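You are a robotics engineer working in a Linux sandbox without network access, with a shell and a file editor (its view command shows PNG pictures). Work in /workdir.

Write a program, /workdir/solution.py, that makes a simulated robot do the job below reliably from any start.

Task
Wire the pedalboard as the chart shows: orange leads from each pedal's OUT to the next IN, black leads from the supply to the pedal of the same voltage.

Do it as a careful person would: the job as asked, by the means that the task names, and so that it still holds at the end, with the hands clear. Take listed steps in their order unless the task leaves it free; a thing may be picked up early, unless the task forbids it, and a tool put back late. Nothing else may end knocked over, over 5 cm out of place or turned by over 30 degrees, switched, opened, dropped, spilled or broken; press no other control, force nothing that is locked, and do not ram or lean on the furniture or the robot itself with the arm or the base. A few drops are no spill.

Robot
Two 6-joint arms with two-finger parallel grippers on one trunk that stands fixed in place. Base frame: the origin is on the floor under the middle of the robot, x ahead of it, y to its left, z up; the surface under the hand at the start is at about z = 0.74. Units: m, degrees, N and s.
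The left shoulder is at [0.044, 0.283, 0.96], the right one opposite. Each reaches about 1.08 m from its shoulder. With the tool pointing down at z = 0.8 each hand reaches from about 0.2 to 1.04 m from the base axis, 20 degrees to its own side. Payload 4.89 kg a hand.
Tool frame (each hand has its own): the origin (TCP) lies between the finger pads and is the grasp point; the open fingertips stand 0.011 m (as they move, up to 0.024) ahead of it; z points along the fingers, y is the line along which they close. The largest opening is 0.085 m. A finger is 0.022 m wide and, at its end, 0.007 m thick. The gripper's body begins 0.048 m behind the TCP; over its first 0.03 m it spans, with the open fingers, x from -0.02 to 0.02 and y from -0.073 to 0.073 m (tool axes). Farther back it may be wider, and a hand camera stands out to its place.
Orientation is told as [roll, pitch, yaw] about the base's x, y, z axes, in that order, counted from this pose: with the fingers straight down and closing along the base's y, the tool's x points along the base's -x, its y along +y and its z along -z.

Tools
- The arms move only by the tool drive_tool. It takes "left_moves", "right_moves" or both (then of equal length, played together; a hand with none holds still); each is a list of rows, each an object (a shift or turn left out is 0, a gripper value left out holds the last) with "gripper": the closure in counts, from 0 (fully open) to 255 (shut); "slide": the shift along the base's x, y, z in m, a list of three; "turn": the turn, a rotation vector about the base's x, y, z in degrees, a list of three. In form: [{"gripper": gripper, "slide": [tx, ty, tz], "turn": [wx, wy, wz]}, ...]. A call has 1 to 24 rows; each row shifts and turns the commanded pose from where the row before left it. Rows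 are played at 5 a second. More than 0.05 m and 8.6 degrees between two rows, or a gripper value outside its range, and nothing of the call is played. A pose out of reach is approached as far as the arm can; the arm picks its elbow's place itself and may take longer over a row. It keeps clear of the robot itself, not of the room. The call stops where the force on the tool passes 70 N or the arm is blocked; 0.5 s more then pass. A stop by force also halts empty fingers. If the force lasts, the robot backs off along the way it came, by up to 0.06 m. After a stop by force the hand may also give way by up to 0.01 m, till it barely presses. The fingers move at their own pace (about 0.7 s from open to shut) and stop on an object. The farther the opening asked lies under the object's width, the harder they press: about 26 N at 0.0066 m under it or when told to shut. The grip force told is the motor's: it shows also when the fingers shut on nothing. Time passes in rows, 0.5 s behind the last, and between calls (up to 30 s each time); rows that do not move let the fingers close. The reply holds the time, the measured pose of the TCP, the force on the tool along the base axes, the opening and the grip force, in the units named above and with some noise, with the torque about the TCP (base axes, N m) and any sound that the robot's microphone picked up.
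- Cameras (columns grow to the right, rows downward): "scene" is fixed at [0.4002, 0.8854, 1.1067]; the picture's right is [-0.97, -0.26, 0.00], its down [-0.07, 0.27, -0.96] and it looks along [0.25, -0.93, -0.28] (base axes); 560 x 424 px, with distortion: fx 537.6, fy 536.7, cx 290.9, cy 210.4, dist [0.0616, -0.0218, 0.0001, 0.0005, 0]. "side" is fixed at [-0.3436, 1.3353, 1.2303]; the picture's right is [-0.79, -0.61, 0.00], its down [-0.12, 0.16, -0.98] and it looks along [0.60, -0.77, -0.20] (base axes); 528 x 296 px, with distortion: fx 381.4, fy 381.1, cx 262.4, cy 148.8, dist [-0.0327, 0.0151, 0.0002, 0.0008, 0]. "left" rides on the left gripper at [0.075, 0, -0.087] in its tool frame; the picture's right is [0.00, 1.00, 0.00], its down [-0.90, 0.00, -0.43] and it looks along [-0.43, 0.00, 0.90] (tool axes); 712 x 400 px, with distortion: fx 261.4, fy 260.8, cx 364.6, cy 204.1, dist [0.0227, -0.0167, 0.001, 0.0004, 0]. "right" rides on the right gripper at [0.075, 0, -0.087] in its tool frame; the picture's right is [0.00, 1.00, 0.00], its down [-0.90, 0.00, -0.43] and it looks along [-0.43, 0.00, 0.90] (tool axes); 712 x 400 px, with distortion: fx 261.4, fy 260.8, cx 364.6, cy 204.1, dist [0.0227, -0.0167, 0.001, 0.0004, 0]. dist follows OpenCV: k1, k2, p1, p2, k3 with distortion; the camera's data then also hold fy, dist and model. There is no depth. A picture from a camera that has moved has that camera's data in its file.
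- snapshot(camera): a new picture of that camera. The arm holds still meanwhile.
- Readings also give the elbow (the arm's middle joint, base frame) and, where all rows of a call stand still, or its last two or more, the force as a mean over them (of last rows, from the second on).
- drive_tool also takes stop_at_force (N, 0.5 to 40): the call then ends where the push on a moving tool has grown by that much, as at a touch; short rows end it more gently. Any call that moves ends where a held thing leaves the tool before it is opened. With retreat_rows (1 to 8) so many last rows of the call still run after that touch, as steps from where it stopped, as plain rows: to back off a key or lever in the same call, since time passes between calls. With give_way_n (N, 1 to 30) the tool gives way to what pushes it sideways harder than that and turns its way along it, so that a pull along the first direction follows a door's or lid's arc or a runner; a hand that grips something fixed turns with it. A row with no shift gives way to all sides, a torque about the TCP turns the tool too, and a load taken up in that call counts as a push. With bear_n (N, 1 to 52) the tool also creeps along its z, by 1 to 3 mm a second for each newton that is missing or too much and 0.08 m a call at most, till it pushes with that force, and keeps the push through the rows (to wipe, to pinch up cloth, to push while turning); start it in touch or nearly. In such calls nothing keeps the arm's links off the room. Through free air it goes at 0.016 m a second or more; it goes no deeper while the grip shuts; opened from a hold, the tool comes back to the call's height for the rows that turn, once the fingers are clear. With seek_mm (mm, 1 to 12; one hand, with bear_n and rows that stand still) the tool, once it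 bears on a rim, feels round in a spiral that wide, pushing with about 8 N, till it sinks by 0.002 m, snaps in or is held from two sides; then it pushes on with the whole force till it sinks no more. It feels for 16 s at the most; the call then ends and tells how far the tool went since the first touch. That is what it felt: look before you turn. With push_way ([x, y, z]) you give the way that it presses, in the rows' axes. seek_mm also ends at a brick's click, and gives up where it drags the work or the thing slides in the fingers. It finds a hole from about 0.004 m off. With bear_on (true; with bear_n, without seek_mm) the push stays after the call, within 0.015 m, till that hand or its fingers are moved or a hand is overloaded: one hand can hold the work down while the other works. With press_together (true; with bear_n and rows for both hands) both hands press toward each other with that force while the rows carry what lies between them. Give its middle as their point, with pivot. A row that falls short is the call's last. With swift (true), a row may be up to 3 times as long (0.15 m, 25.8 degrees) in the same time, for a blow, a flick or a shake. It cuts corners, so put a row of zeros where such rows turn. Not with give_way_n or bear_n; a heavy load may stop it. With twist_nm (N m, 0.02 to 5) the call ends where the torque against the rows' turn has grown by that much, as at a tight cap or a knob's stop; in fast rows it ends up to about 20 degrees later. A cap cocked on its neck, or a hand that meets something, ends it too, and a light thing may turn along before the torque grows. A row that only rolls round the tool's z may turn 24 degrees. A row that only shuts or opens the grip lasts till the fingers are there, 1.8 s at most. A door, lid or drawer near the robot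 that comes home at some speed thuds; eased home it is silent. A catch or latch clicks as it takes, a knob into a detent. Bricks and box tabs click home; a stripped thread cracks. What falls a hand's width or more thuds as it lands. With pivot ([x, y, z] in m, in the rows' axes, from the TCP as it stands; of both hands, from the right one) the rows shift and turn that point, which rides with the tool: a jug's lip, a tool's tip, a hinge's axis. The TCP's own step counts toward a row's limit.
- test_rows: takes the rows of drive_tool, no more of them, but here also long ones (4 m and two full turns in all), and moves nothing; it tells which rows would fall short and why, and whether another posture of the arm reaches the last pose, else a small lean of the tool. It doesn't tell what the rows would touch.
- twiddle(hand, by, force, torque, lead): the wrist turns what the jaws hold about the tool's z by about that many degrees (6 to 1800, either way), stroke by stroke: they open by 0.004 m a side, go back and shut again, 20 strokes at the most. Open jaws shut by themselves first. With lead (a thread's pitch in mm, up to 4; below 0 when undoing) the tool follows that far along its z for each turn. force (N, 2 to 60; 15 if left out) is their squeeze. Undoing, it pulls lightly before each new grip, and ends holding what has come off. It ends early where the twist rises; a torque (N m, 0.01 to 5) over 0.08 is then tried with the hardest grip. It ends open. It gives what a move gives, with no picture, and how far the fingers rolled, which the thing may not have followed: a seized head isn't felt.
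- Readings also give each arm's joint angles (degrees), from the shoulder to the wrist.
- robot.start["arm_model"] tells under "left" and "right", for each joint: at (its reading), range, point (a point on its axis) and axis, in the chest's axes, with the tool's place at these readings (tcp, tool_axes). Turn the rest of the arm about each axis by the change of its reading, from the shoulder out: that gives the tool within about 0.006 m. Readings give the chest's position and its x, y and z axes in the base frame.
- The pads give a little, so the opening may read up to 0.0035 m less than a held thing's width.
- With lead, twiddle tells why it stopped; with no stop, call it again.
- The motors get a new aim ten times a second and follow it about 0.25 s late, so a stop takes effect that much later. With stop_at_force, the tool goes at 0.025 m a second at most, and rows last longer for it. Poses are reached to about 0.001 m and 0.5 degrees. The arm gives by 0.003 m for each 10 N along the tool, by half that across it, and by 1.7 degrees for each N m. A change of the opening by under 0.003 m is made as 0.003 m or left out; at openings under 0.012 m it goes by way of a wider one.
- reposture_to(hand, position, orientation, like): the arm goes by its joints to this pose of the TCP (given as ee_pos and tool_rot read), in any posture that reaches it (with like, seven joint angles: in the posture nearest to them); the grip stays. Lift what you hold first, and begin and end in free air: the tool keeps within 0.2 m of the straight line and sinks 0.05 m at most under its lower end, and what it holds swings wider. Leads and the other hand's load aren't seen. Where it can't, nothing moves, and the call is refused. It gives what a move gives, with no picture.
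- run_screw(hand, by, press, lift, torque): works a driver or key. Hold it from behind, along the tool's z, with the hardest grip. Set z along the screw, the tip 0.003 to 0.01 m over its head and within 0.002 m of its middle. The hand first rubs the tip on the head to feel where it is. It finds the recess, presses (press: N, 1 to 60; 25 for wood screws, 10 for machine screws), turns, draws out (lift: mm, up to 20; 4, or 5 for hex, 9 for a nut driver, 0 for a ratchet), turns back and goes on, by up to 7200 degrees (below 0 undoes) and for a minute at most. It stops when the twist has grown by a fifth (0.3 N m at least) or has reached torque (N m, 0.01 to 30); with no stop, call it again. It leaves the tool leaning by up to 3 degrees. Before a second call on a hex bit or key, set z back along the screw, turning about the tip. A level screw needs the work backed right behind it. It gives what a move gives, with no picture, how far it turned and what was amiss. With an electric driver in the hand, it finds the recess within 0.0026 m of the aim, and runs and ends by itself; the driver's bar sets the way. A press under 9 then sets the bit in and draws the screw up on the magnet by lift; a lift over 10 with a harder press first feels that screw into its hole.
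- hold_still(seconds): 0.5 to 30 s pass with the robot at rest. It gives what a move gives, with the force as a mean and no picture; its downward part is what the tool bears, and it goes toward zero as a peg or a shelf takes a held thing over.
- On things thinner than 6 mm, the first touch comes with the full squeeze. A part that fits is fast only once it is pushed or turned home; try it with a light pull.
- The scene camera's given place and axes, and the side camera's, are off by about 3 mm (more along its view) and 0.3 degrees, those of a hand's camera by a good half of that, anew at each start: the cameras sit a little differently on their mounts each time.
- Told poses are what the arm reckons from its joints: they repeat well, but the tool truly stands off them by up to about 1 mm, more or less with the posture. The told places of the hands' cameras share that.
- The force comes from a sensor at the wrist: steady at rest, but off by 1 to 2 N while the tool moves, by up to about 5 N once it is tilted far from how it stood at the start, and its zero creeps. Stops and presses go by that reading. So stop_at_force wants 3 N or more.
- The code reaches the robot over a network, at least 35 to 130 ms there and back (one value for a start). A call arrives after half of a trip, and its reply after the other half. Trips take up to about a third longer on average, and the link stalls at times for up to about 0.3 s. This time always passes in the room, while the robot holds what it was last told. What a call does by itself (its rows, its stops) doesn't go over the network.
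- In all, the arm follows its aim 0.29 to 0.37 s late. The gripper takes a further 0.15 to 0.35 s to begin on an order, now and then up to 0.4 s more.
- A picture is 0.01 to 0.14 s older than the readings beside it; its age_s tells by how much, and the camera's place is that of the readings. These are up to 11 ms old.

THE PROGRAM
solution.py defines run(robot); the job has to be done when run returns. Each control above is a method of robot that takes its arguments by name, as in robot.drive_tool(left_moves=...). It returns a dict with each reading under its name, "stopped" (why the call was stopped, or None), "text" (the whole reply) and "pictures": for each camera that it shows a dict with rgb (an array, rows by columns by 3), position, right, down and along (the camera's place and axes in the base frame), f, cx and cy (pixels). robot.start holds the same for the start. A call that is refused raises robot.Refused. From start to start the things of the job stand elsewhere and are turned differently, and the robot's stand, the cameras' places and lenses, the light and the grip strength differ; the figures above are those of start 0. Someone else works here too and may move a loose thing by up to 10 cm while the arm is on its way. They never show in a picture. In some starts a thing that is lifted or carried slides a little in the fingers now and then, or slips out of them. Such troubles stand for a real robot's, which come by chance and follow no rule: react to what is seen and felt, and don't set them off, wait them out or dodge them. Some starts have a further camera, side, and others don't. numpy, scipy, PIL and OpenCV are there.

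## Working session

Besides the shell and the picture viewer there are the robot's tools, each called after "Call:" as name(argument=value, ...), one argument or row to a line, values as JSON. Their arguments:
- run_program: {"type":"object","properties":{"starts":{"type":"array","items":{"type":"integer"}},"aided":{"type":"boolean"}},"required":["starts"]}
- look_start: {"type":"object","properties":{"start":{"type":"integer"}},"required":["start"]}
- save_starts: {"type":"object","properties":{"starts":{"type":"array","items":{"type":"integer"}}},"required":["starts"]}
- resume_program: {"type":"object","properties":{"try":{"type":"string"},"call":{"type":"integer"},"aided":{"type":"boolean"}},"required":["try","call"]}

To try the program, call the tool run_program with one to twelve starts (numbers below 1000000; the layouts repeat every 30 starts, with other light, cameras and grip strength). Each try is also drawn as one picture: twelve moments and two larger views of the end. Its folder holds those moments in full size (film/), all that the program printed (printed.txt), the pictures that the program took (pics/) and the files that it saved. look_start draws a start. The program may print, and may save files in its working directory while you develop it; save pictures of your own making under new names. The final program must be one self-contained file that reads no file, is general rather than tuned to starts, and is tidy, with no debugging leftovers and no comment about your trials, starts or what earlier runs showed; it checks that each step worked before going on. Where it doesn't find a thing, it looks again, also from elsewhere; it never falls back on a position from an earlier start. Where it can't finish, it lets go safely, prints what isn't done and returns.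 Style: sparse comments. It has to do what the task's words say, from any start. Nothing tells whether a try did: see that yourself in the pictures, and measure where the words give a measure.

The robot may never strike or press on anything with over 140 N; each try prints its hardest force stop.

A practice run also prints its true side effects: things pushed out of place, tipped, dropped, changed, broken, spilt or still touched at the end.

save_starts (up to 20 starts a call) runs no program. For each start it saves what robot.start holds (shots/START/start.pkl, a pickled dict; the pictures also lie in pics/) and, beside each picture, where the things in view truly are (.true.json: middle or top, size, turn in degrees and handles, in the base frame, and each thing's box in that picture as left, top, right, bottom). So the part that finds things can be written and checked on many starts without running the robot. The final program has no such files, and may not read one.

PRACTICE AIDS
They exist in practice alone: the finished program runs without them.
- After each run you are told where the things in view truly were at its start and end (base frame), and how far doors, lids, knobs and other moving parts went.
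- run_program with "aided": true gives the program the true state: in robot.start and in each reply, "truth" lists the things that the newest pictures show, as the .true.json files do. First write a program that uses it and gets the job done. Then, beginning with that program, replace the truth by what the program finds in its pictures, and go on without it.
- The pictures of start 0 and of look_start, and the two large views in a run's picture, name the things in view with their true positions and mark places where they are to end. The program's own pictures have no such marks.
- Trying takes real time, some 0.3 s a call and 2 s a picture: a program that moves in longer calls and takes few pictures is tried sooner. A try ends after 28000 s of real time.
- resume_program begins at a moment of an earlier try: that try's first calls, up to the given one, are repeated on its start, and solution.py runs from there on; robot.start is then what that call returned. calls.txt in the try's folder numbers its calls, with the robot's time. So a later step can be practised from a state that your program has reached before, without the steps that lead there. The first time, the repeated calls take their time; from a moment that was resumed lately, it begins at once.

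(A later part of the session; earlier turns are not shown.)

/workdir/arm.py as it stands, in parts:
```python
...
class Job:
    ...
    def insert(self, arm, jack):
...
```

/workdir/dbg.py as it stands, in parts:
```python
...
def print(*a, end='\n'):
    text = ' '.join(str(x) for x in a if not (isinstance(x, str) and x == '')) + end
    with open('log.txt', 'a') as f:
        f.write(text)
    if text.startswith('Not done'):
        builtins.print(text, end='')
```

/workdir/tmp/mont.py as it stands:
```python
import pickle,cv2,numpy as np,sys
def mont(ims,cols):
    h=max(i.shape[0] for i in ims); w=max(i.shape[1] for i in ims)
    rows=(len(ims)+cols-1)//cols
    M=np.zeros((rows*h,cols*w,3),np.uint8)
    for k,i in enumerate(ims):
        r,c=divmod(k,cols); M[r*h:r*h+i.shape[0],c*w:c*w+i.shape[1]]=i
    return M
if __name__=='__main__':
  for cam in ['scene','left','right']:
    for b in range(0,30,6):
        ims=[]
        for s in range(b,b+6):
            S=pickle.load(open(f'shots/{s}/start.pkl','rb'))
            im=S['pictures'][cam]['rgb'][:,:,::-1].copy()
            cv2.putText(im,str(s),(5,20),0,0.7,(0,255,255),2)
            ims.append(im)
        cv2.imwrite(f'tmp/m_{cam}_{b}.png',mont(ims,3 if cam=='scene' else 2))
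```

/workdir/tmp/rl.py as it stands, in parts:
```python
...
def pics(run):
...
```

```bash
cd /workdir && cat vis.py; cat dbg.py; cat build.sh
```

```text
import itertools
from collections import Counter
from dataclasses import dataclass

import cv2
import numpy as np
from scipy import ndimage
from scipy.optimize import least_squares
from scipy.spatial import cKDTree
from scipy.spatial.transform import Rotation

UP = np.array([0.0, 0.0, 1.0])
TABLE = 0.74
JACK_HEIGHT = 0.036
JACK_PITCH = 0.031
PEDAL_HEIGHT = 0.058
PEDALS = {'FUZZ': 0.212, 'CHORUS': 0.106, 'SUPPLY': 0.0, 'ECHO': -0.106, 'AMP': -0.206}


def heading(angle):
    return np.stack([np.cos(angle), np.sin(angle), 0 * angle], -1)


def wrap(angle):
    return (angle + np.pi) % (2 * np.pi) - np.pi


def project(pic, points):
    c = (np.asarray(points) - pic['position']) @ np.array([pic['right'], pic['down'], pic['along']]).T
    z = np.maximum(c[..., 2], 1e-3)
    x, y = c[..., 0] / z, c[..., 1] / z
    k1, k2, p1, p2, k3 = pic['dist']
    r2 = x * x + y * y
    d = 1 + r2 * (k1 + r2 * (k2 + r2 * k3))
    u = pic['f'] * (x * d + 2 * p1 * x * y + p2 * (r2 + 2 * x * x)) + pic['cx']
    v = pic['fy'] * (y * d + p1 * (r2 + 2 * y * y) + 2 * p2 * x * y) + pic['cy']
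    return np.where(r2[..., None] < 3.2, np.stack([u, v], -1), -99.0)


def rectify(pic, points):
    return cv2.remap(pic['rgb'], project(pic, points).astype('f4'), None, cv2.INTER_LINEAR).astype('f4')


def find_board(pics):
    """Rough place of the middle of the row of jack faces, from the pedals' coloured tops."""
    res = 0.004
    x, y = np.meshgrid(np.arange(0.45, 1.05, res), np.arange(-0.65, 0.65, res), indexing='ij')
    tops = np.zeros((4,) + x.shape, 'f4')
    for pic in pics:
        r, g, b = np.moveaxis(rectify(pic, np.stack([x, y, 0 * x + TABLE + PEDAL_HEIGHT], -1)) + 4, -1, 0)
        tops = np.maximum(tops, np.array([
            (g < 0.42 * r) & (b > 0.55 * g) & (r > 60), (b > 1.35 * r) & (b > 1.1 * g) & (b > 50),
            (g > 0.72 * r) & (b < 0.3 * g) & (r > 70), (g > 1.3 * r) & (g > 1.25 * b) & (g > 40)], 'f4'))
    tops = [cv2.blur(top, (24, 30)) for top in tops]
    best = (0.0, None)
    for yaw in np.radians(np.arange(-20, 20.1)):
        total = 0
        for top, pedal in zip(tops, ('FUZZ', 'CHORUS', 'ECHO', 'AMP')):
            step = PEDALS[pedal] / res
            shift = np.array([[1, 0, step * np.cos(yaw)], [0, 1, -step * np.sin(yaw)]])
            total = total + cv2.warpAffine(top, shift, top.shape[::-1], flags=cv2.WARP_INVERSE_MAP + 1)
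        i = np.unravel_index(total.argmax(), total.shape)
        if total[i] > best[0]:
            best = (total[i], np.array([x[i] - 0.05 * np.cos(yaw), y[i] - 0.05 * np.sin(yaw), yaw]))
    return best


def jack_offset(pedal, slot):
    return PEDALS[pedal] + slot * JACK_PITCH


PLAIN_JACKS = np.array([jack_offset(pedal, slot) for pedal in ('FUZZ', 'CHORUS', 'ECHO') for slot in (1, 0, -1)]
                       + [jack_offset('AMP', 0)])


def disc(diameter):
    return cv2.getStructuringElement(cv2.MORPH_ELLIPSE, (diameter, diameter))


def at_board(pose, offset, front=0.0, height=JACK_HEIGHT):
    """Points told by their offset along the board and distance before its jacks; pose is (x, y, yaw)."""
    x, y, yaw = pose
    cos, sin = np.cos(yaw), np.sin(yaw)
    return np.stack(np.broadcast_arrays(x - offset * sin - front * cos, y + offset * cos - front * sin, TABLE + height), -1)


def dark_spots(pic, pose, middle=0.0, span=0.3):
    """Offsets and heights of the round dark spots on the pedals' faces."""
    res = 0.0004
    offset, height = np.meshgrid(middle + np.arange(-span, span, res), np.arange(0.01, 0.062, res))
    value = rectify(pic, at_board(pose, offset, 0, height)).max(-1) + 8
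    ground = cv2.morphologyEx(cv2.GaussianBlur(value, (0, 0), 1.5), cv2.MORPH_CLOSE, disc(37))
    dark = cv2.GaussianBlur(1 - value / ground, (0, 0), 6)
    spots = (dark == cv2.dilate(dark, disc(21))) & (dark > 0.25)
    return offset[spots], height[spots]


def fit_board(pics, rough):
    """Pose of the board from the jacks in pictures of its faces, and how many jacks agree with it."""
    def spots(pic, pose):
        offset, height = dark_spots(pic, pose)
        return cKDTree(np.vstack([project(pic, at_board(pose, offset, 0, height)), [1e3, 1e3]]))

    def misses(trees, pose, height):
        return np.concatenate([tree.query(project(pic, at_board(pose, PLAIN_JACKS, 0, height)))[0]
                               for pic, tree in zip(pics, trees)], -1)

    steps = np.meshgrid(np.linspace(-0.024, 0.024, 25), np.linspace(-0.016, 0.016, 17), np.linspace(-0.07, 0.07, 21))
    poses = np.reshape(steps, (3, -1)) + rough[:, None]
    trees = [spots(pic, rough) for pic in pics]
    pose = poses[:, (np.minimum(misses(trees, poses[:, :, None], JACK_HEIGHT), 8) ** 2).sum(1).argmin()]
    trees = [spots(pic, pose) for pic in pics]
    fit = np.append(pose, JACK_HEIGHT)
    for limit in (8, 5, 3):
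        near = misses(trees, fit[:3], fit[3]) < limit
        if near.sum() >= 5:
            fit = least_squares(lambda p: misses(trees, p[:3], p[3])[near], fit, loss='soft_l1', x_scale=1e-3).x
    return fit[:3], int((misses(trees, fit[:3], fit[3]) < 2.5).sum())


def board_print(pics, pose, margin=0):
    """The pattern on the pedals' tops, 1 mm a cell, the left half from the first picture, the right from the second."""
    halves = []
    for pic, cells in zip(pics[::-1], (np.arange(-245 - margin, 5), np.arange(5, 255 + margin))):
        offset, front = np.meshgrid(cells / 1000, np.arange(-85 - margin, margin) / 1000)
        shade = np.log(rectify(pic, at_board(pose, offset, front, PEDAL_HEIGHT)).mean(-1) + 20)
        halves.append(cv2.GaussianBlur(shade, (0, 0), 1.5) - cv2.GaussianBlur(shade, (0, 0), 8))
    return np.hstack(halves)


def search_board(pattern, pics, pose):
    """Roughly the pose, within 0.11 m and 20 degrees of this one, at which the board's tops show the pattern."""
    margin, matches = 110, []
    for yaw in pose[2] + np.radians(np.arange(-20, 20.1, 0.8)):
        turned = np.append(pose[:2], yaw)
        _, likeness, _, cell = cv2.minMaxLoc(
            cv2.matchTemplate(board_print(pics, turned, margin), pattern, cv2.TM_CCOEFF_NORMED))
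        matches.append((likeness, np.append(at_board(turned, *(np.array(cell) - margin) / 1000)[:2], yaw)))
    return max(matches, key=lambda match: match[0])[1]


def track_board(pattern, pics, pose):
    """The pose near this one at which the board's tops show the pattern, and how alike they then are."""
    steps = np.diag([0.001, 0.001, 0.004])
    for _ in range(8):
        seen = board_print(pics, pose)
        slopes = np.array([(board_print(pics, pose + step) - board_print(pics, pose - step)).ravel() / 2 for step in steps])
        change = np.linalg.lstsq(slopes.T, (pattern - seen).ravel(), rcond=None)[0]
        pose = pose + change @ steps
        if np.abs(change).max() < 0.1:
            break
    return pose, np.corrcoef(pattern.ravel(), seen.ravel())[0, 1]


def edge_place(profile):
    slope = ndimage.gaussian_filter1d(profile, 1.0, order=1)
    i = slope[1:-1].argmax() + 1
    a, b, c = slope[i - 1:i + 2]
    return i + 0.5 * (a - c) / min(a - 2 * b + c, -1e-6)


def finger_marks(pic):
    """Inner edges and ends of the wide open fingers, in focal lengths; nan where no bare wood lies behind."""
    x, y = np.meshgrid(np.arange(-15, 16) / 260, np.arange(-15, 16) / 260)

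    def patch(u, v, side):
        rays = (side * (u - x))[..., None] * pic['right'] + (v + y)[..., None] * pic['down'] + pic['along']
        rgb = rectify(pic, pic['position'] + rays)
        return rgb[..., 0] - rgb[..., 2], rgb[..., 0]

    marks = []
    for side in (-1, 1):
        warm, red = (a[7:24].mean(0) for a in patch(0.351, 0.275, side))
        i = edge_place(warm)
        inner = 0.351 - (i - 15) / 260
        bare = warm[-4:].min() > 0.4 * red[-4:].max()
        warm, red = (a[::-1, 10:21].mean(1) for a in patch(inner + 0.052, 0.15, side))
        end = 0.15 - (edge_place(warm) - 15) / 260
        marks += [side * inner if bare else np.nan, end if warm[-4:].min() > 0.4 * red[-4:].max() else np.nan]
    return marks


def mount_error(marks):
    """Where a hand camera sits against its told place, along its right, down and view axes."""
    left, left_end, right, right_end = marks
    depth = 0.0852 / (right - left)
    forward = 0.1233 - depth
    return np.array([-depth * (left + right) / 2, 0.01663 - (0.115 - forward) * (left_end + right_end) / 2, forward])


def ramp(x, low, high):
    return np.clip((x - low) / (high - low), 0, 1)


def box_corners(pose, offsets, fronts, heights):
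    return at_board(pose, *np.transpose(list(itertools.product(offsets, fronts, heights))))


def wood_features(rgb, valid):
    """Orange, black, metal and wood, each from 0 to 1, judged against the surrounding table top."""
    r, g, b = np.moveaxis(cv2.GaussianBlur(rgb, (0, 0), 0.6) + 3, -1, 0)
    wood = valid & (r > 1.7 * b) & (g > 0.55 * r)
    if wood.sum() < 500:
        return np.zeros((4,) + valid.shape, 'f4')
    green, blue = np.median((g / r)[wood]), np.median((b / r)[wood])
    ground = cv2.morphologyEx(cv2.blur(np.where(valid, r, 0), (3, 3)), cv2.MORPH_CLOSE, np.ones((33, 33), 'u1'))
    level = r / np.maximum(ground, 1)
    orange = ramp(1 - g / r / green, 0.08, 0.33) * ramp(level, 0.35, 0.55)
    black = ramp(1 - level, 0.3, 0.65)
    metal = ramp(b / r / blue, 1.25, 1.9) * ramp(level, 0.25, 0.45)
    return np.array([orange, black, metal, wood]) * valid


class TableView:
    """The table top as seen from straight above, 1 mm a cell, pieced together from hand-camera pictures."""
    RES = 0.001

    def __init__(self, pics, low, high, hidden=(), height=0.006):
        self.low, self.level = np.array(low[:2]), TABLE + height
        x, y = np.meshgrid(np.arange(low[0], high[0], self.RES), np.arange(low[1], high[1], self.RES), indexing='ij')
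        points = np.stack([x, y, 0 * x + self.level], -1)
        maps = np.zeros((4,) + x.shape, 'f4')
        self.rgb = np.zeros(x.shape + (3,), 'f4')  #dbg
        nearest = np.full(x.shape, np.inf)
        for pic in pics:
            clear = np.zeros(pic['rgb'].shape[:2], 'u1')
            clear[2:int(pic['cy'] + 0.065 * pic['fy']), 2:-2] = 1
            uv = project(pic, points).astype('f4')
            valid = cv2.remap(clear, uv, None, cv2.INTER_NEAREST)
            eye = pic['position']
            for corners in hidden:
                shadow = eye + (corners - eye) * ((eye[2] - self.level) / (eye[2] - corners[:, 2:]))
                cells = np.round((shadow[:, 1::-1] - self.low[::-1]) / self.RES).astype('i4')
                cv2.fillConvexPoly(valid, cv2.convexHull(cells), 0)
            distance = np.where(valid, np.linalg.norm(points - eye, axis=-1), np.inf)
            better = distance < nearest
            rgb = cv2.remap(pic['rgb'], uv, None, cv2.INTER_LINEAR).astype('f4')
            maps[:, better] = wood_features(rgb, valid > 0)[:, better]
            self.rgb[better] = rgb[better]  #dbg
            nearest = np.minimum(nearest, distance)
        self.maps, self.wood = maps[:3], maps[3]
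        self.seen = np.isfinite(nearest)
        self.eyes = np.array([pic['position'] for pic in pics])

    def at(self, image, points, outside=0.0):
        cells = (points[..., :2] - self.low) / self.RES
        return ndimage.map_coordinates(image, [cells[..., 0], cells[..., 1]], order=1, cval=outside)

    def apparent(self, point):
        """Where a point above the table shows in this view."""
        eye = self.eyes[np.linalg.norm(self.eyes - point, axis=1).argmin()]
        return (eye + (point - eye) * (eye[2] - self.level) / (eye[2] - point[2]))[:2]

    def room(self, without=(), level=0.45):
        """Each cell's distance from anything on the table, leaving out strokes given as (points, half width)."""
        busy = (self.maps.max(0) > level).astype('u1')
        for points, half in without:
            cells = np.round((np.asarray(points) - self.low) / self.RES).astype('i4')[:, ::-1]
            cv2.polylines(busy, [cells], False, 0, int(2 * half / self.RES))
        busy = cv2.morphologyEx(busy, cv2.MORPH_OPEN, np.ones((2, 2), 'u1'))
        table = cv2.morphologyEx(self.wood, cv2.MORPH_CLOSE, np.ones((35, 35), 'u1')) > 0
        return ndimage.distance_transform_edt((busy == 0) & self.seen & table) * self.RES


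ORANGE, BLACK, METAL = range(3)
WARMTH, TINT, LIGHT = range(3)


@dataclass(frozen=True)
class Kind:
    """A sort of lead. Lengths run along the plug from the middle of its body."""
    name: str
    colour: int
    radius: float
    shoulder: float
    pin: float
    tail: float
    cable: float
    pattern: tuple
    edges: tuple


# A pattern lists areas as (feature, weight, from, to along the plug, from, to beside its axis) in mm.
# Edges are those of a held plug's tail, body and tip, as (signal, sign, along, above, beside) in mm.
PATCH = Kind('orange', ORANGE, 0.007, 0.016, 0.030, 0.026, 0.335, (
    (ORANGE, 1.0, -14, 14, 0, 5), (ORANGE, -0.5, -12, 12, 9, 13), (ORANGE, -0.2, 18, 24, 0, 5),
    (ORANGE, -0.2, -24, -18, 0, 5), (BLACK, 0.25, -23, -18, 0, 2), (METAL, 0.25, 20, 42, 0, 1.5)), (
    (WARMTH, -1, -26, 2.5, 0), (WARMTH, 1, -15.8, 3.5, 0), (TINT, -1, 15.85, 6.7, 0), (TINT, 1, 45.4, 2.3, 0)))
POWER = Kind('black', BLACK, 0.006, 0.014, 0.0095, 0.023, 0.345, (
    (BLACK, 1.0, -12, 12, 0, 4), (BLACK, -0.5, -12, 12, 8, 12), (BLACK, -0.4, 16, 24, 0, 4),
    (BLACK, 0.25, -28, -15, 0, 1), (BLACK, -0.2, -28, -17, 6, 9), (METAL, 0.25, 16, 22, 0, 1.5)), (
    (LIGHT, -1, -22.4, 0, 2.3), (LIGHT, -1, -11.1, 6, 0), (LIGHT, 1, 14, 5.7, 0), (TINT, 1, 22.8, 2, 0)))


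@dataclass(eq=False)
class Plug:
    kind: Kind
    place: np.ndarray
    yaw: float
    score: float = 1.3
    jack: float = None

    def outline(self):
        kind = self.kind
        return [(self.point(np.array([-kind.tail + 0.008, kind.shoulder - 0.004])), kind.radius + 0.005),
                (self.point(np.array([-kind.tail - 0.008, kind.shoulder + kind.pin])), 0.007)]

    def point(self, along, beside=0.0):
        return (self.place + np.multiply.outer(along, heading(self.yaw)[:2])
                + np.multiply.outer(beside, heading(self.yaw + np.pi / 2)[:2]))


def plug_scores(view, kind, poses):
    ahead = heading(poses[:, 2])[:, None, :2]
    side = ahead[..., ::-1] * [-1, 1]
    total = 0
    for feature, weight, back, front, inner, outer in kind.pattern:
        beside = np.linspace(inner, outer, 3)
        s, t = np.reshape(np.meshgrid(np.linspace(back, front, 7), np.r_[beside, -beside]), (2, -1, 1)) / 1000
        total = total + weight * view.at(view.maps[feature], poses[:, None, :2] + s * ahead + t * side).mean(1)
    return total


def find_plugs(view, kind):
    thick = cv2.GaussianBlur(view.maps[kind.colour], (0, 0), 4)
    peaks = np.argwhere((thick == cv2.dilate(thick, disc(13))) & (thick > 0.55))
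    slide, yaw = np.reshape(np.meshgrid(np.linspace(-0.012, 0.012, 7), np.arange(36) * np.pi / 18), (2, -1))
    nudges = np.reshape(np.meshgrid(*[(-1, 0, 1)] * 3), (3, -1)).T * [0.002, 0.002, 0.07]
    found = []
    for peak in peaks[np.argsort(-thick[tuple(peaks.T)])][:60]:
        poses = np.column_stack([view.low + peak * view.RES + slide[:, None] * heading(yaw)[:, :2], yaw])
        for scale in (1, 1, 1, 0.5, 0.5, 0.25, 0.25, 0):
            scores = plug_scores(view, kind, poses)
            best = poses[scores.argmax()]
            poses = best + scale * nudges
        found.append(Plug(kind, best[:2], wrap(best[2]), scores.max()))
    plugs = []
    for plug in sorted(found, key=lambda p: -p.score):
        gaps = [np.linalg.norm(other.point(np.linspace(-0.02, 0.016, 10)) - plug.place, axis=1).min() for other in plugs]
        if plug.score > 0.8 and min(gaps, default=1) > 0.009:
            plugs.append(plug)
    return plugs


def crowded(view, plug):
    """Whether something lies where the fingers would come down beside a plug."""
    return bool(view.at(view.room(plug.outline(), 0.6), plug.point(np.array([-0.008, 0, 0.008]))).min() < 0.02)


def read_grip(pic, tcp, forward, down, kind, drop):
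    """How a plug sits in the fingers: its middle's distance before and under the TCP, and its nose's tilt upward."""
    res = 0.0004
    along = np.arange(-0.06, 0.1, res)
    profiles = []
    for signal, sign, _, _, beside in kind.edges:
        lanes = np.outer([-1, 1], beside + np.array([-0.5, 0, 0.5, 1])).reshape(-1, 1, 1) / 1000
        r, _, b = (rectify(pic, tcp + drop * down + along[:, None] * forward + lanes * pic['right']).mean(0) + 4).T
        profile = ndimage.gaussian_filter1d(sign * (r - b, (r - b) / (r + b), np.log(r + b))[signal], 1)
        profiles.append(profile / np.ptp(profile))
    eye = (pic['position'] - tcp) @ np.transpose([forward, down])
    ahead, above = np.array(kind.edges)[:, 2:4].T / 1000

    def shown(slide, depth, tilt):
        x = slide + ahead * np.cos(tilt) - above * np.sin(tilt)
        z = depth - ahead * np.sin(tilt) - above * np.cos(tilt)
        return eye[0] + (x - eye[0]) * (drop - eye[1]) / (z - eye[1])

    slide, tilt = np.reshape(np.meshgrid(np.linspace(-0.012, 0.012, 49), np.linspace(-0.3, 0.3, 31)), (2, -1, 1))
    cells = np.round((shown(slide, drop - kind.shoulder * abs(tilt), tilt) - along[0]) / res).astype(int)
    fit = sum(ndimage.gaussian_filter1d(profile, 3, order=1)[i] for profile, i in zip(profiles, cells.T))
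    edges = np.array([along[i - 7] + res * edge_place(profile[i - 7:i + 8])
                      for profile, i in zip(profiles, cells[fit.argmax()])])
    rise, tilt = np.reshape(np.meshgrid(np.linspace(-0.008, 0.012, 101), np.linspace(-0.3, 0.3, 121)), (2, -1, 1))
    base = shown(0, drop - rise, tilt)
    gain = shown(1, drop - rise, tilt) - base
    slide = ((edges - base) / gain)[:, 1:3].mean(1, keepdims=True)
    miss = base + slide * gain - edges
    resting = kind.shoulder * abs(np.sin(tilt))
    doubts = np.column_stack([miss[:, ::3] / 0.0005, (rise - resting) / 0.0008, tilt / 0.04])
    best = (((miss[:, 1:3] / 0.0002) ** 2).sum(1) + 2 * np.log1p(doubts ** 2).sum(1)).argmin()
    return slide[best, 0], drop - rise[best, 0], tilt[best, 0]


def find_cable(view, kind, place, yaw):
    """Place and heading of the stretch of cable near this one, or None."""
    aside, turn = np.reshape(np.meshgrid(np.linspace(-0.012, 0.012, 25), np.linspace(-0.5, 0.5, 21)), (2, -1))
    places = place + aside[:, None] * heading(yaw + np.pi / 2)[:2]
    lines = places[:, None] + np.linspace(-0.014, 0.014, 9)[:, None] * heading(yaw + turn)[:, None, :2]
    cover = view.at(cv2.GaussianBlur(view.maps[kind.colour], (0, 0), 1.2), lines).mean(1)
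    best = (cover - 15 * abs(aside)).argmax()
    return (places[best], yaw + turn[best]) if cover[best] > 0.3 else None


def trace(view, start, ends):
    """Follows a plug's cable by beam search; gives (cost, path) for its ending at each of the ends, then its first part."""
    kind, step = start.kind, 0.005
    own = ramp(cv2.GaussianBlur(view.maps[kind.colour], (0, 0), 1.2), 0.05, 0.55)
    covered = np.maximum(cv2.GaussianBlur(view.maps[1 - kind.colour], (0, 0), 1.2), ~view.seen)
    miss = 1 - np.maximum(own, 0.6 * covered)
    bends = np.array([0, 0.1, -0.1, 0.22, -0.22, 0.36, -0.36, 0.55, -0.55])
    paths = start.point(np.full(5, -kind.tail), np.linspace(-0.004, 0.004, 5))[:, None]
    yaws, costs = np.full(5, start.yaw + np.pi), np.zeros(5)
    best = [(np.inf, None)] * len(ends)
    for count in range(1, int(1.15 * kind.cable / step)):
        yaw = (yaws[:, None] + bends).ravel()
        parent = np.repeat(np.arange(len(yaws)), len(bends))
        move = step * heading(yaw)[:, :2]
        head = paths[parent, -1] + move
        cost = (costs[:, None] + 2.5 * bends ** 2).ravel()
        cost += (view.at(miss, head, 0.5) + view.at(miss, head - move / 2, 0.5)) / 2
        order = np.argsort(cost)
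        cell = np.round(np.column_stack([head / 0.002, wrap(yaw) / 0.2])).astype('i8') @ [1 << 24, 1 << 12, 1]
        keep = order[np.sort(np.unique(cell[order], return_index=True)[1])[:400]]
        paths = np.concatenate([paths[parent[keep]], head[keep, None]], 1)
        yaws, costs = yaw[keep], cost[keep]
        if count * step < 0.7 * kind.cable:
            first_part = paths[0]
        for i, end in enumerate(ends):
            gap = np.linalg.norm(paths[:, -1] - end.point(-kind.tail), axis=1)
            total = (costs + gap / 0.003 + 2 * wrap(yaws - end.yaw) ** 2
                     + ((count * step + gap - kind.cable) / 0.025) ** 2)
            if total.min() < best[i][0]:
                best[i] = (total.min(), paths[total.argmin()])
    return best + [first_part]


@dataclass(eq=False)
class Lead:
    ends: list
    cable: np.ndarray

    def other(self, plug):
        return next((end for end in self.ends if end is not plug), None)

    def cable_from(self, plug):
        return self.cable if plug is self.ends[0] else self.cable[::-1]

    def outline(self):
        return [stroke for end in self.ends for stroke in end.outline()] + [(self.cable, 0.006)]

    def crossed(self):
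        line = np.vstack([self.ends[0].point(np.linspace(0.02, -0.02, 9)), self.cable,
                          self.ends[-1].point(np.linspace(-0.02, 0.02, 9))])
        return any(j - i > 15 for i, j in cKDTree(line).query_pairs(0.005))


def pair_up(view, plugs, count, before):
    """The likeliest leads among these plugs, by their cables and by the pairs that were seen before."""
    traces = [trace(view, plug, plugs) for plug in plugs]
    options = {}
    for i, j in itertools.combinations(range(len(plugs)), 2):
        a, b = (i, j) if traces[i][j][0] < traces[j][i][0] else (j, i)
        cost, cable = traces[a][b]
        ends = [plugs[a], plugs[b]]
        stayed = max((sum(any(np.linalg.norm(end.place - old.place) < 0.015 for old in lead.ends) for end in ends)
                      for lead in before), default=0)
        apart = np.linalg.norm(ends[0].place - ends[1].place)
        cost = min(cost, 45 + 50 * apart) - 25 * (stayed == 2) + 100 * (apart > 0.42)
        options[i, j] = (cost, Lead(ends, cable))
    for i, plug in enumerate(plugs):
        options[i, i] = (75, Lead([plug], traces[i][-1]))

    def best(left, wanted):
        if not wanted or not left:
            return 150 * wanted + 1000 * sum(plugs[i].jack is not None for i in left), []
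        i = left[0]
        cost, leads = best(left[1:], wanted)
        choices = [(cost + 1000 * (plugs[i].jack is not None), leads)]
        for j in left:
            cost, leads = best([k for k in left if k not in (i, j)], wanted - 1)
            own, lead = options[i, j]
            doubt = sum(80 * max(1.15 - end.score, 0) for end in lead.ends)
            choices.append((cost + own + doubt, leads + [lead]))
        return min(choices, key=lambda choice: choice[0])

    return best(list(range(len(plugs))), count)[1]


import builtins
_LOG = []
def print(*a, end='\n'):
    text = ' '.join(str(x) for x in a if not (isinstance(x, str) and x == '')) + end
    with open('log.txt', 'a') as f:
        f.write(text)
    if text.startswith('Not done'):
        builtins.print(text, end='')
#!/bin/bash
cd /workdir
if [ "$1" = final ]; then cat vis.py arm.py | grep -v '#dbg' | sed 's/  #real$//' > solution.py; else cat vis.py arm.py $1 | grep -v '#real$' > solution.py; fi
python3 -m pyflakes solution.py 2>/dev/null || python3 -c "import ast;ast.parse(open('solution.py').read())"
```

```bash
cd /workdir && sed -n 335,395p arm.py; ls runs | tail -15
```

```text
        spot, level = found[0], FINGERTIP + gap
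        arm.go(spot, level + 0.045, yaw + wrap(found[1] - grip.yaw))
        arm.go(spot, level + 0.015, step=0.01, stop_at_force=8)
        arm.go(spot, level, step=0.005, stop_at_force=5)
        arm.grip(SHUT)
        grip.level = arm.place[2] - TABLE
        arm.held = grip
        o, f = self.on_board(spot)  #dbg
        print(f' {arm.side[0]}@{o*100:.0f},{f*100:.0f},{np.degrees(grip.yaw):.0f} c{grip.cost:.1f}', f'cable{grip.back:.2f}' * bool(grip.back), 'flip' * bool(grip.flip), f'z{(grip.level - level) * 1e3:.0f}' * bool(abs(grip.level - level) > 0.0015), f'w{arm.width * 1e3:.1f}' * (abs(arm.width - 2 * kind.radius) > 0.001), end='')  #dbg
        if not arm.holding:
            raise Setback('the fingers missed the plug')
        return arm

    def lift(self, arm):
        """Raises what is held and brings it out to where it can swing clear of the board."""
        arm.carry(arm.place)
        offset, front = self.on_board(arm.place)
        if front < 0.08:
            arm.carry(self.at(offset, 0.085))

    def pinch(self, lead, place):
        """Where a lead's cable, followed from this place, may run under an end of the board; None if it keeps clear."""
        offset, front = self.on_board(lead.cable)
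        under = np.flatnonzero((abs(abs(offset - 0.006) - 0.225) < 0.047) & (front < 0.017))
        start = np.linalg.norm(lead.cable - place, axis=1).argmin()
        return lead.cable[under[abs(under - start).argmin()]] if len(under) else None

    def pull_free(self, arm, pinch):
        """Draws a cable from under the board; a steep pull eases the board off it where a flat one would drag it."""
        grip = arm.held
        print(' pinch', (np.array(self.on_board(pinch)) * 100).round(), end='')  #dbg
        slope = 0.4 * heading(self.pose[2] + np.sign(self.on_board(pinch)[0]) * np.radians(98))[:2]
        low = max(0.85 * np.linalg.norm(grip.place - pinch), 0.1)
        for height in (low, max(0.345 - grip.back, low)):
            arm.carry(pinch + height * slope, height, force=22)
        print(f' F{np.linalg.norm(arm.read("ft_force") - grip.slack):.0f}', end='')  #dbg
        if np.linalg.norm(arm.read('ft_force') - grip.slack) > 7:
            arm.go(pinch + low * slope, low, step=0.01)
            raise Setback('the cable is stuck under the board')
        arm.carry(pinch + (height + 0.04) * slope, height + 0.04, force=15)

    def spread(self, lead, offset):
        """Lifts a whole orange lead free and lays it out open, the plug that it is lifted by facing the board here."""
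        grip = self.best_grip(lead, lead.ends, lambda grip: -5 * self.on_board(grip.place)[1])
        back = min(grip.back, 0.06)
        arm = self.pick(grip, self.at(offset, 0.105))
        height, pinch = 0.3 - grip.back, self.pinch(lead, grip.place)
        if pinch is None:
            arm.carry(arm.place, height, force=15)
        else:
            self.pull_free(arm, pinch)
        aside, front = self.on_board(arm.place)
        if front < 0.15:
            arm.carry(self.at(min(aside, 0.38), 0.18), height)
        place = self.at(offset, 0.105 + back)
        arm.carry(self.at(offset - 0.03, 0.235 + back), height, arm.facing(place, self.pose[2]))
        arm.go(self.at(offset, 0.185 + back), CARRY + 0.02, step=0.02)
        arm.carry(place)
        arm.put_down()

    def lay(self, arm, turn, cost):
022_start6
022_start7
022_start9
023_start60
023_start61
023_start62
023_start63
023_start65
023_start68
023_start70
023_start73
023_start75
023_start77
023_start79
023_start96
```

```bash
cd /workdir && cat runs/023_start96/log.txt | cut -c1-260; echo; cat runs/023_start96/printed.txt | tail -5; tail -30 runs/023_start96/calls.txt | cut -c1-220
```

```text
[ 0.7308 -0.0472 -0.02  ] [ 0.7315 -0.0476 -0.0249] (19, 17) [[-0.0003, -0.0006, -0.0004], [-0.0002, -0.0005, 0.002]]

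park l@33,19,106 c0.0 -> [34. 32.]
park l@8,17,101 c0.0 -> [ 8. 32.]
park r@-22,15,121 c0.0 -> [-22.  32.]
park l@35,16,69 c0.0 -> [35. 28.]
park l@9,13,64 c0.0 -> [ 9. 28.]
park r@-20,12,61 c0.0 -> [-16.  32.]
spread l@36,3,96 c0.0 pinch [28.  2.] F1board [ 5.3  2.8 -5.5] 0.99

first 0.137 [34. 12.] l@31,25,37 c0.0 grip 0.1,0.0,0.6 hole [[-0.4, -0.0]] BLOCKED 2:-0 F [ 0.  0. -0.] at [-0.  -0.5] grip -0.2,0.4,1.4 hole [[-0.4, -0.0]] BLOCKED 12:-5 14:7 16:6 17:17 19:16 21:18 25:16 28:15 30:20 33:19 F [-18.   5.  -0.] at [ 2.8 -2. ] gri

park l@25,21,53 c0.3 -> [25. 32.]
park l@24,18,59 c0.3 -> [24. 28.]
first 0.137 [33. 17.] l@16,19,-67 c0.0 grip -1.4,1.8,-6.3 hole [[-0.8, 0.4]] in 19:-2 31:11 max 19 F [-6.6  0.8 -0.7] at [ 0.4 -0.9]
second 0.181 l@31,17,55 c0.0 grip 0.1,2.2,-7.4 hole [[-0.8, 0.4]] in 18:1 35:13 max 16 F [-4.9  0.8 -1.7] at [ 0.7 -0.9]board [ 2.   0.5 -2.4] 0.99

park l@19,11,64 c0.0 -> [19. 33.]
spread r@-3,9,92 c0.0
first 0.075 [-1. 26.] l@7,11,-13 c0.0 grip -1.2,0.4,2.0 hole [[-0.8, -0.4]] BLOCKED 2:1 F [-1.  1.  0.] at [0.3 0.1] grip -1.3,0.4,0.9 hole [[-0.8, -0.0]] BLOCKED 2:0 F [ 0.  1. -1.] at [ 0.3 -0.8] grip -1.4,0.4,-0.3 hole [[-0.8, -0.4]] BLOCKED 1:0 F [-0. -0. 
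first -0.075 [ 3. 14.] r@-2,26,-90 c0.0 grip 0.3,0.0,-0.3 hole [[-0.0, -0.4]] in 15:-5 33:9 max 18 F [-4.4  1.6 -1.1] at [-0.4 -1.8]board [ 2.  -0.5  1.4] 0.99

second 0.075 l@2,7,36 c0.0 grip 0.0,0.2,1.4 hole [[-1.2, -0.0]] in 18:1 30:12 max 17 F [-7.3  0.  -1.2] at [ 0.2 -0.4]
park r@-3,19,35 c0.3 -> [-3. 30.]
spread r@-21,6,79 c0.3
first -0.137 [-25.  21.] r@-14,10,-13 c0.0 grip -1.3,0.2,0.6 hole [[-0.4, -0.4]] in 19:-2 29:9 max 13 F [-3.   1.1 -2.5] at [ 0.3 -0.1]
second -0.206 r@-26,20,-95 c0.0 grip -0.6,0.2,0.6 hole [[-0.4, -0.0]] in 20:-2 32:11 max 11 F [-6.9  0.5 -0.8] at [ 0.2 -0.5]
first -0.106 [-20.  36.] r@-18,33,66 c0.3 grip 2.8,0.0,0.3 hole [[-0.4, -0.0]] in 5:0 9:6 max 7 F [-4.7  0.2 -2.2] at [ 0.3 -0.3]
second 0.000 r@-17,36,173 c0.0 grip 3.4,0.2,0.9 hole [] in 4:-2 10:7 max 10 F [-3.5 -0.4 -0.3] at [-0.2 -0.6]
first -0.031 [ 5. 34.] r@-3,30,64 c0.0 grip 2.8,0.0,0.6 hole [] in 5:1 10:11 max 11 F [-8.9  0.3 -0.5] at [ 0.  -1.2]
second 0.106 r@5,33,134 c0.0 grip 0.0,2.2,-9.7 hole [[-0.0, -0.8]] BLOCKED -4:-0 -2:4 -1:12 -1:18 F [-18.   0.  -1.] at [ 0.1 -2.2] grip 3.9,0.0,-0.3 hole [[-0.0, -3.2]] in 3:-0 9:7 max 11 F [-3.1  0.3 -2.8] at [ 0.  -0.9]board [ 27.6 -73.   28.7] 0.92

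stage l@25,15,140 c0.0 -> [10. 27.]
first 0.031 [10. 27.] l@21,12,114 c0.0 grip 2.6,0.4,1.4 hole [] in 4:-1 9:7 max 11 F [-3.7  1.1  0.6] at [-0.  -0.2]
second 0.212 r@6,21,138 c0.0 grip 4.0,0.2,0.6 hole [[-0.0, -0.4]] in 4:-1 10:8 max 11 F [-3.7  0.2  0.5] at [ 0.1 -1.1]

716 1296.8 s drive_tool
717 1296.8 s snapshot
718 1296.9 s snapshot
719 1300.7 s drive_tool
720 1305.2 s drive_tool
721 1305.3 s snapshot
722 1306.7 s drive_tool
723 1308.8 s drive_tool
724 1310.3 s drive_tool
725 1312.0 s drive_tool
726 1314.9 s drive_tool
727 1323.4 s drive_tool
728 1323.4 s snapshot
729 1326.8 s drive_tool
730 1328.5 s drive_tool
731 1329.7 s drive_tool
732 1331.6 s drive_tool
733 1332.7 s drive_tool
734 1333.8 s drive_tool
735 1334.9 s drive_tool
736 1335.8 s drive_tool
737 1336.7 s drive_tool
738 1338.2 s drive_tool
739 1339.7 s drive_tool
740 1343.0 s drive_tool
741 1343.0 s snapshot
742 1343.1 s snapshot
743 1345.3 s drive_tool
744 1345.4 s snapshot
745 1345.4 s snapshot
```

```bash
cd /workdir && cat runs/023_start70/log.txt | cut -c1-260; echo; grep -n -i "force\|stopp" runs/023_start70/calls.txt | grep -v "stop_at_force" | head; head -5 runs/023_start70/calls.txt | cut -c1-300
```

```text
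[ 6.352e-01  3.000e-04 -3.690e-02] [ 6.342e-01  3.000e-04 -3.610e-02] (18, 17) [[-0.0003, -0.0002, -0.0037], [0.0017, -0.0015, -0.0024]]

park l@5,22,122 c0.0 -> [ 6. 32.]
park l@34,21,64 c0.0 -> [34. 32.]
park l@8,19,83 c0.0 -> [13. 32.]
park r@-20,19,85 c0.0 -> [-20.  32.]
park l@32,17,54 c0.0 -> [33. 28.]
park r@-21,15,59 c0.0 -> [-20.  28.]
shift l@10,9,102 c0.0
spread l@37,6,100 c0.0 pinch [19.  1.] F1board [ 1.7  0.8 -2.2] 0.99

first 0.137 [37. 12.] l@32,15,31 c0.0 grip -0.4,0.2,-0.6 hole [[-0.0, -1.2]] in 19:-2 29:10 max 12 F [-4.1 -0.1 -1.4] at [ 0.3 -0.2]
second 0.181 l@36,12,21 c0.0 grip -1.6,2.0,-7.7 hole [[-0.0, -1.2]] in 19:-2 29:9 max 11 F [-3.6  0.1 -1.8] at [ 0.4 -0.2]
park l@24,18,34 c0.0 -> [24. 30.]
spread l@-5,12,-7 c0.0
spread crossed l@1,14,-61 c0.0
first -0.075 [12. 16.] l@7,11,18 c0.0 grip -1.6,1.8,-7.7 hole [[-0.0, -1.2]] in 19:-1 30:14 max 16 F [-6.2 -0.3 -2. ] at [ 0.2 -0.2]
second 0.075 l@12,16,52 c0.3 w0.0 SETBACK the fingers missed the plug
second 0.075 l@9,14,84 c0.3 z8 w2.9 SETBACK the fingers missed the plug
second 0.075 l@9,12,77 c0.3 grip 1.3,0.6,-2.3 hole [[0.4, -1.2]] in 19:-2 29:10 max 12 F [-3.3 -0.6 -1.5] at [ 0.  -0.1]
spread r@-20,9,84 c0.0
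first -0.206 [-14.  11.] r@-25,20,-61 c0.0 grip -0.1,0.0,0.3 hole [[0.4, -0.8]] in 17:0 31:11 max 19 F [-7.1 -1.8 -1.3] at [-0.3 -0.6]
second -0.137 r@-12,7,30 c0.0 grip -0.9,-0.2,0.0 hole [[0.8, -1.2]] in 18:-2 30:11 max 16 F [-7.6 -1.1 -1.4] at [-0.8 -0.3]
first -0.106 [-20.  32.] r@-20,28,89 c0.0 grip 2.9,-0.2,0.0 hole [[0.8, -0.4]] in 3:-1 9:6 max 11 F [-2.3 -1.5 -2.5] at [-0.8 -1.1]
second 0.000 r@-19,33,165 c0.0 grip 2.4,0.0,0.3 hole [] in 0:1 10:8 max 11 F [-4.3 -0.2 -1.4] at [-0.3 -1.1]
park l@8,32,119 c1.1 cable0.04 w2.3 -> [ 6. 28.]
first -0.031 [10. 36.] l@10,29,101 c0.0 grip 3.9,-0.2,-0.3 hole [] in 4:-0 10:7 max 10 F [-3.6  1.  -3.2] at [ 0.3 -0.8]
second 0.106 r@9,34,147 c0.0 grip 2.3,0.0,-0.6 hole [[0.4, -0.8]] in 3:-2 9:6 max 10 F [-4.8 -2.9 -1.2] at [-0.4 -0.6]
first 0.212 [34. 33.] l@25,30,95 c0.0 grip 3.8,0.0,0.3 hole [[0.4, -1.2]] in 4:-1 9:9 max 12 F [-6.2 -0.1 -2.4] at [ 0.3 -0.3]
second 0.031 l@33,32,131 c0.0 grip 4.3,0.0,-0.9 hole [] in 4:0 9:6 max 11 F [-5.5 -1.1 -1.9] at [ 0.2 -1. ]

1 1.7 s drive_tool
2 1.8 s snapshot
3 1.9 s snapshot
4 4.3 s drive_tool
5 4.3 s snapshot
```

```bash
cd /workdir && cat runs/023_start96/log.txt | cut -c250-900 | grep . ; ls runs/023_start96/pics | wc -l; ls runs/023_start96/pics | tail -70 | tr '\n' ' '; cat tmp/seq.py; cat tmp/rl.py; cat tmp/idx.py
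```

```text
8 -2. ] grip -1.5,0.4,-0.9 hole [] BLOCKED 11:2 11:17 F [-17.   3.   4.] at [0.1 0.3] SETBACK the plug would not go in -> [ 8. 13.]board [ 7.7  2.4 -7.5] 0.98
F [-0. -0. -0.] at [-0.2  0.5] SETBACK the plug would not go in -> [ 2. 13.]
.92
372
656_left.json 656_left.png 657_right.json 657_right.png 660_right.json 660_right.png 668_right.json 668_right.png 681_left.json 681_left.png 682_right.json 682_right.png 684_left.json 684_left.png 685_right.json 685_right.png 688_right.json 688_right.png 696_right.json 696_right.png 704_right.json 704_right.png 709_right.json 709_right.png 722_left.json 722_left.png 723_right.json 723_right.png 725_left.json 725_left.png 726_right.json 726_right.png 728_left.json 728_left.png 729_right.json 729_right.png 732_left.json 732_left.png 744_left.json 744_left.png 745_right.json 745_right.png 747_left.json 747_left.png 748_right.json 748_right.png 751_left.json 751_left.png 758_left.json 758_left.png 771_left.json 771_left.png 772_right.json 772_right.png 775_left.json 775_left.png 776_right.json 776_right.png 779_right.json 779_right.png 786_right.json 786_right.png 799_left.json 799_left.png 800_right.json 800_right.png 802_left.json 802_left.png 803_right.json 803_right.png import sys
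sys.path.insert(0,'/workdir/tmp')
from fin import *
run=sys.argv[1]; cols=int(sys.argv[2]); sc=float(sys.argv[3]); idx=eval(sys.argv[4]) if len(sys.argv)>4 else None
pose,sv,P=surveys(run)
print(len(sv),pose)
def draw2(pose,s,tag,sc):
    hid=[box_corners(pose,(-0.2,0.2),(-0.1,-0.3),(0,0.001))]
    v=TableView(s,(pose[0]-0.5,pose[1]-0.5),(pose[0]+0.06,pose[1]+0.55),hid)
    im=(255*(np.clip(v.rgb,0,255)/255)**0.7).astype('u1')[::-1,::-1,::-1].copy()
    if sc!=1: im=cv2.resize(im,None,fx=sc,fy=sc,interpolation=cv2.INTER_AREA)
    cv2.putText(im,tag,(5,18),0,0.6,(0,255,255),2); return im
idx=list(idx) if idx is not None else range(len(sv))
cv2.imwrite('/workdir/tmp/a.png',mont([draw2(pose,sv[i],str(i),sc) for i in idx],cols))
import sys,glob,json,cv2,numpy as np,pickle,time
sys.path.insert(0,'/workdir')
from mont import mont
np.set_printoptions(suppress=True,linewidth=200)
def pics(run):
    out={}
    for f in sorted(glob.glob(f"/workdir/runs/{run}/pics/*.png"),key=lambda f:(int(f.split("/")[-1].split("_")[0]),f)):
        try: p=json.load(open(f[:-4]+'.json'))
        except Exception: continue
        p={k:(np.array(v) if isinstance(v,list) else v) for k,v in p.items()}
        p['rgb']=cv2.imread(f)[...,::-1].copy(); out[f.split('/')[-1][:-4]]=p
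    return out
import sys
# prints survey index for every log line
for run in sys.argv[1:]:
    L=[l.rstrip() for l in open(f'/workdir/runs/{run}/log.txt')][1:]
    i=0
    for l in L:
        if not l.strip(): continue
        print(i,l[:60]); i+=1+l.count('no loose')
```

```bash
cd /workdir && python3 - <<'E'
import sys
sys.path.insert(0,'tmp')
from rl import *
P=pics('023_start96')
names=[n for n in P if 650<=int(n.split('_')[0])<=750]
ims=[]
for n in names:
    im=P[n]['rgb'][...,::-1].copy(); im=cv2.resize(im,None,fx=0.55,fy=0.55,interpolation=cv2.INTER_AREA)
    cv2.putText(im,n,(5,18),0,0.6,(0,255,255),2); ims.append(im)
cv2.imwrite('tmp/a.png',mont(ims,4))
print(names)
E
sed -n 575,665p runs/023_start96/calls.txt | tr '\n' ';'
```

```text
['653_left', '654_right', '656_left', '657_right', '660_right', '668_right', '681_left', '682_right', '684_left', '685_right', '688_right', '696_right', '704_right', '709_right', '722_left', '723_right', '725_left', '726_right', '728_left', '729_right', '732_left', '744_left', '745_right', '747_left', '748_right']
575 1038.1 s snapshot;576 1038.2 s snapshot;577 1041.7 s drive_tool;578 1047.0 s drive_tool;579 1047.0 s snapshot;580 1048.4 s drive_tool;581 1050.5 s drive_tool;582 1052.0 s drive_tool;583 1053.7 s drive_tool;584 1056.6 s drive_tool;585 1070.0 s drive_tool;586 1070.0 s snapshot;587 1073.4 s drive_tool;588 1075.3 s drive_tool;589 1076.4 s drive_tool;590 1078.4 s drive_tool;591 1079.5 s drive_tool;592 1080.6 s drive_tool;593 1081.7 s drive_tool;594 1082.6 s drive_tool;595 1083.5 s drive_tool;596 1085.0 s drive_tool;597 1086.5 s drive_tool;598 1090.5 s drive_tool;599 1090.6 s snapshot;600 1090.6 s snapshot;601 1093.7 s drive_tool;602 1093.8 s snapshot;603 1093.8 s snapshot;604 1097.4 s drive_tool;605 1100.2 s drive_tool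;606 1100.3 s snapshot;607 1101.6 s drive_tool;608 1103.7 s drive_tool;609 1105.4 s drive_tool;610 1106.9 s drive_tool;611 1109.9 s drive_tool;612 1118.7 s drive_tool;613 1118.7 s snapshot;614 1122.2 s drive_tool;615 1123.9 s drive_tool;616 1125.0 s drive_tool;617 1127.0 s drive_tool;618 1128.1 s drive_tool;619 1129.2 s drive_tool;620 1130.3 s drive_tool;621 1131.2 s drive_tool;622 1132.1 s drive_tool;623 1133.9 s drive_tool;624 1135.4 s drive_tool;625 1138.5 s drive_tool;626 1138.5 s snapshot;627 1138.6 s snapshot;628 1140.9 s drive_tool;629 1141.0 s snapshot;630 1141.0 s snapshot;631 1144.7 s drive_tool;632 1149.0 s drive_tool;633 1149.0 s snapshot;634 1150.4 s drive_tool;635 1152.5 s drive_tool;636 1154.0 s drive_tool;637 1155.5 s drive_tool;638 1158.4 s drive_tool;639 1168.8 s drive_tool;640 1168.9 s snapshot;641 1172.3 s drive_tool;642 1174.2 s drive_tool;643 1175.3 s drive_tool;644 1176.8 s drive_tool;645 1177.9 s drive_tool;646 1179.0 s drive_tool;647 1180.1 s drive_tool;648 1180.1 s snapshot;649 1182.4 s drive_tool;650 1184.3 s drive_tool;651 1187.3 s drive_tool;652 1188.8 s drive_tool;653 1188.9 s snapshot;654 1192.2 s drive_tool;655 1194.0 s drive_tool;656 1195.0 s drive_tool;657 1197.0 s drive_tool;658 1198.1 s drive_tool;659 1199.2 s drive_tool;660 1200.3 s drive_tool;661 1201.2 s drive_tool;662 1202.1 s drive_tool;663 1203.6 s drive_tool;664 1205.1 s drive_tool;665 1208.2 s drive_tool;
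```

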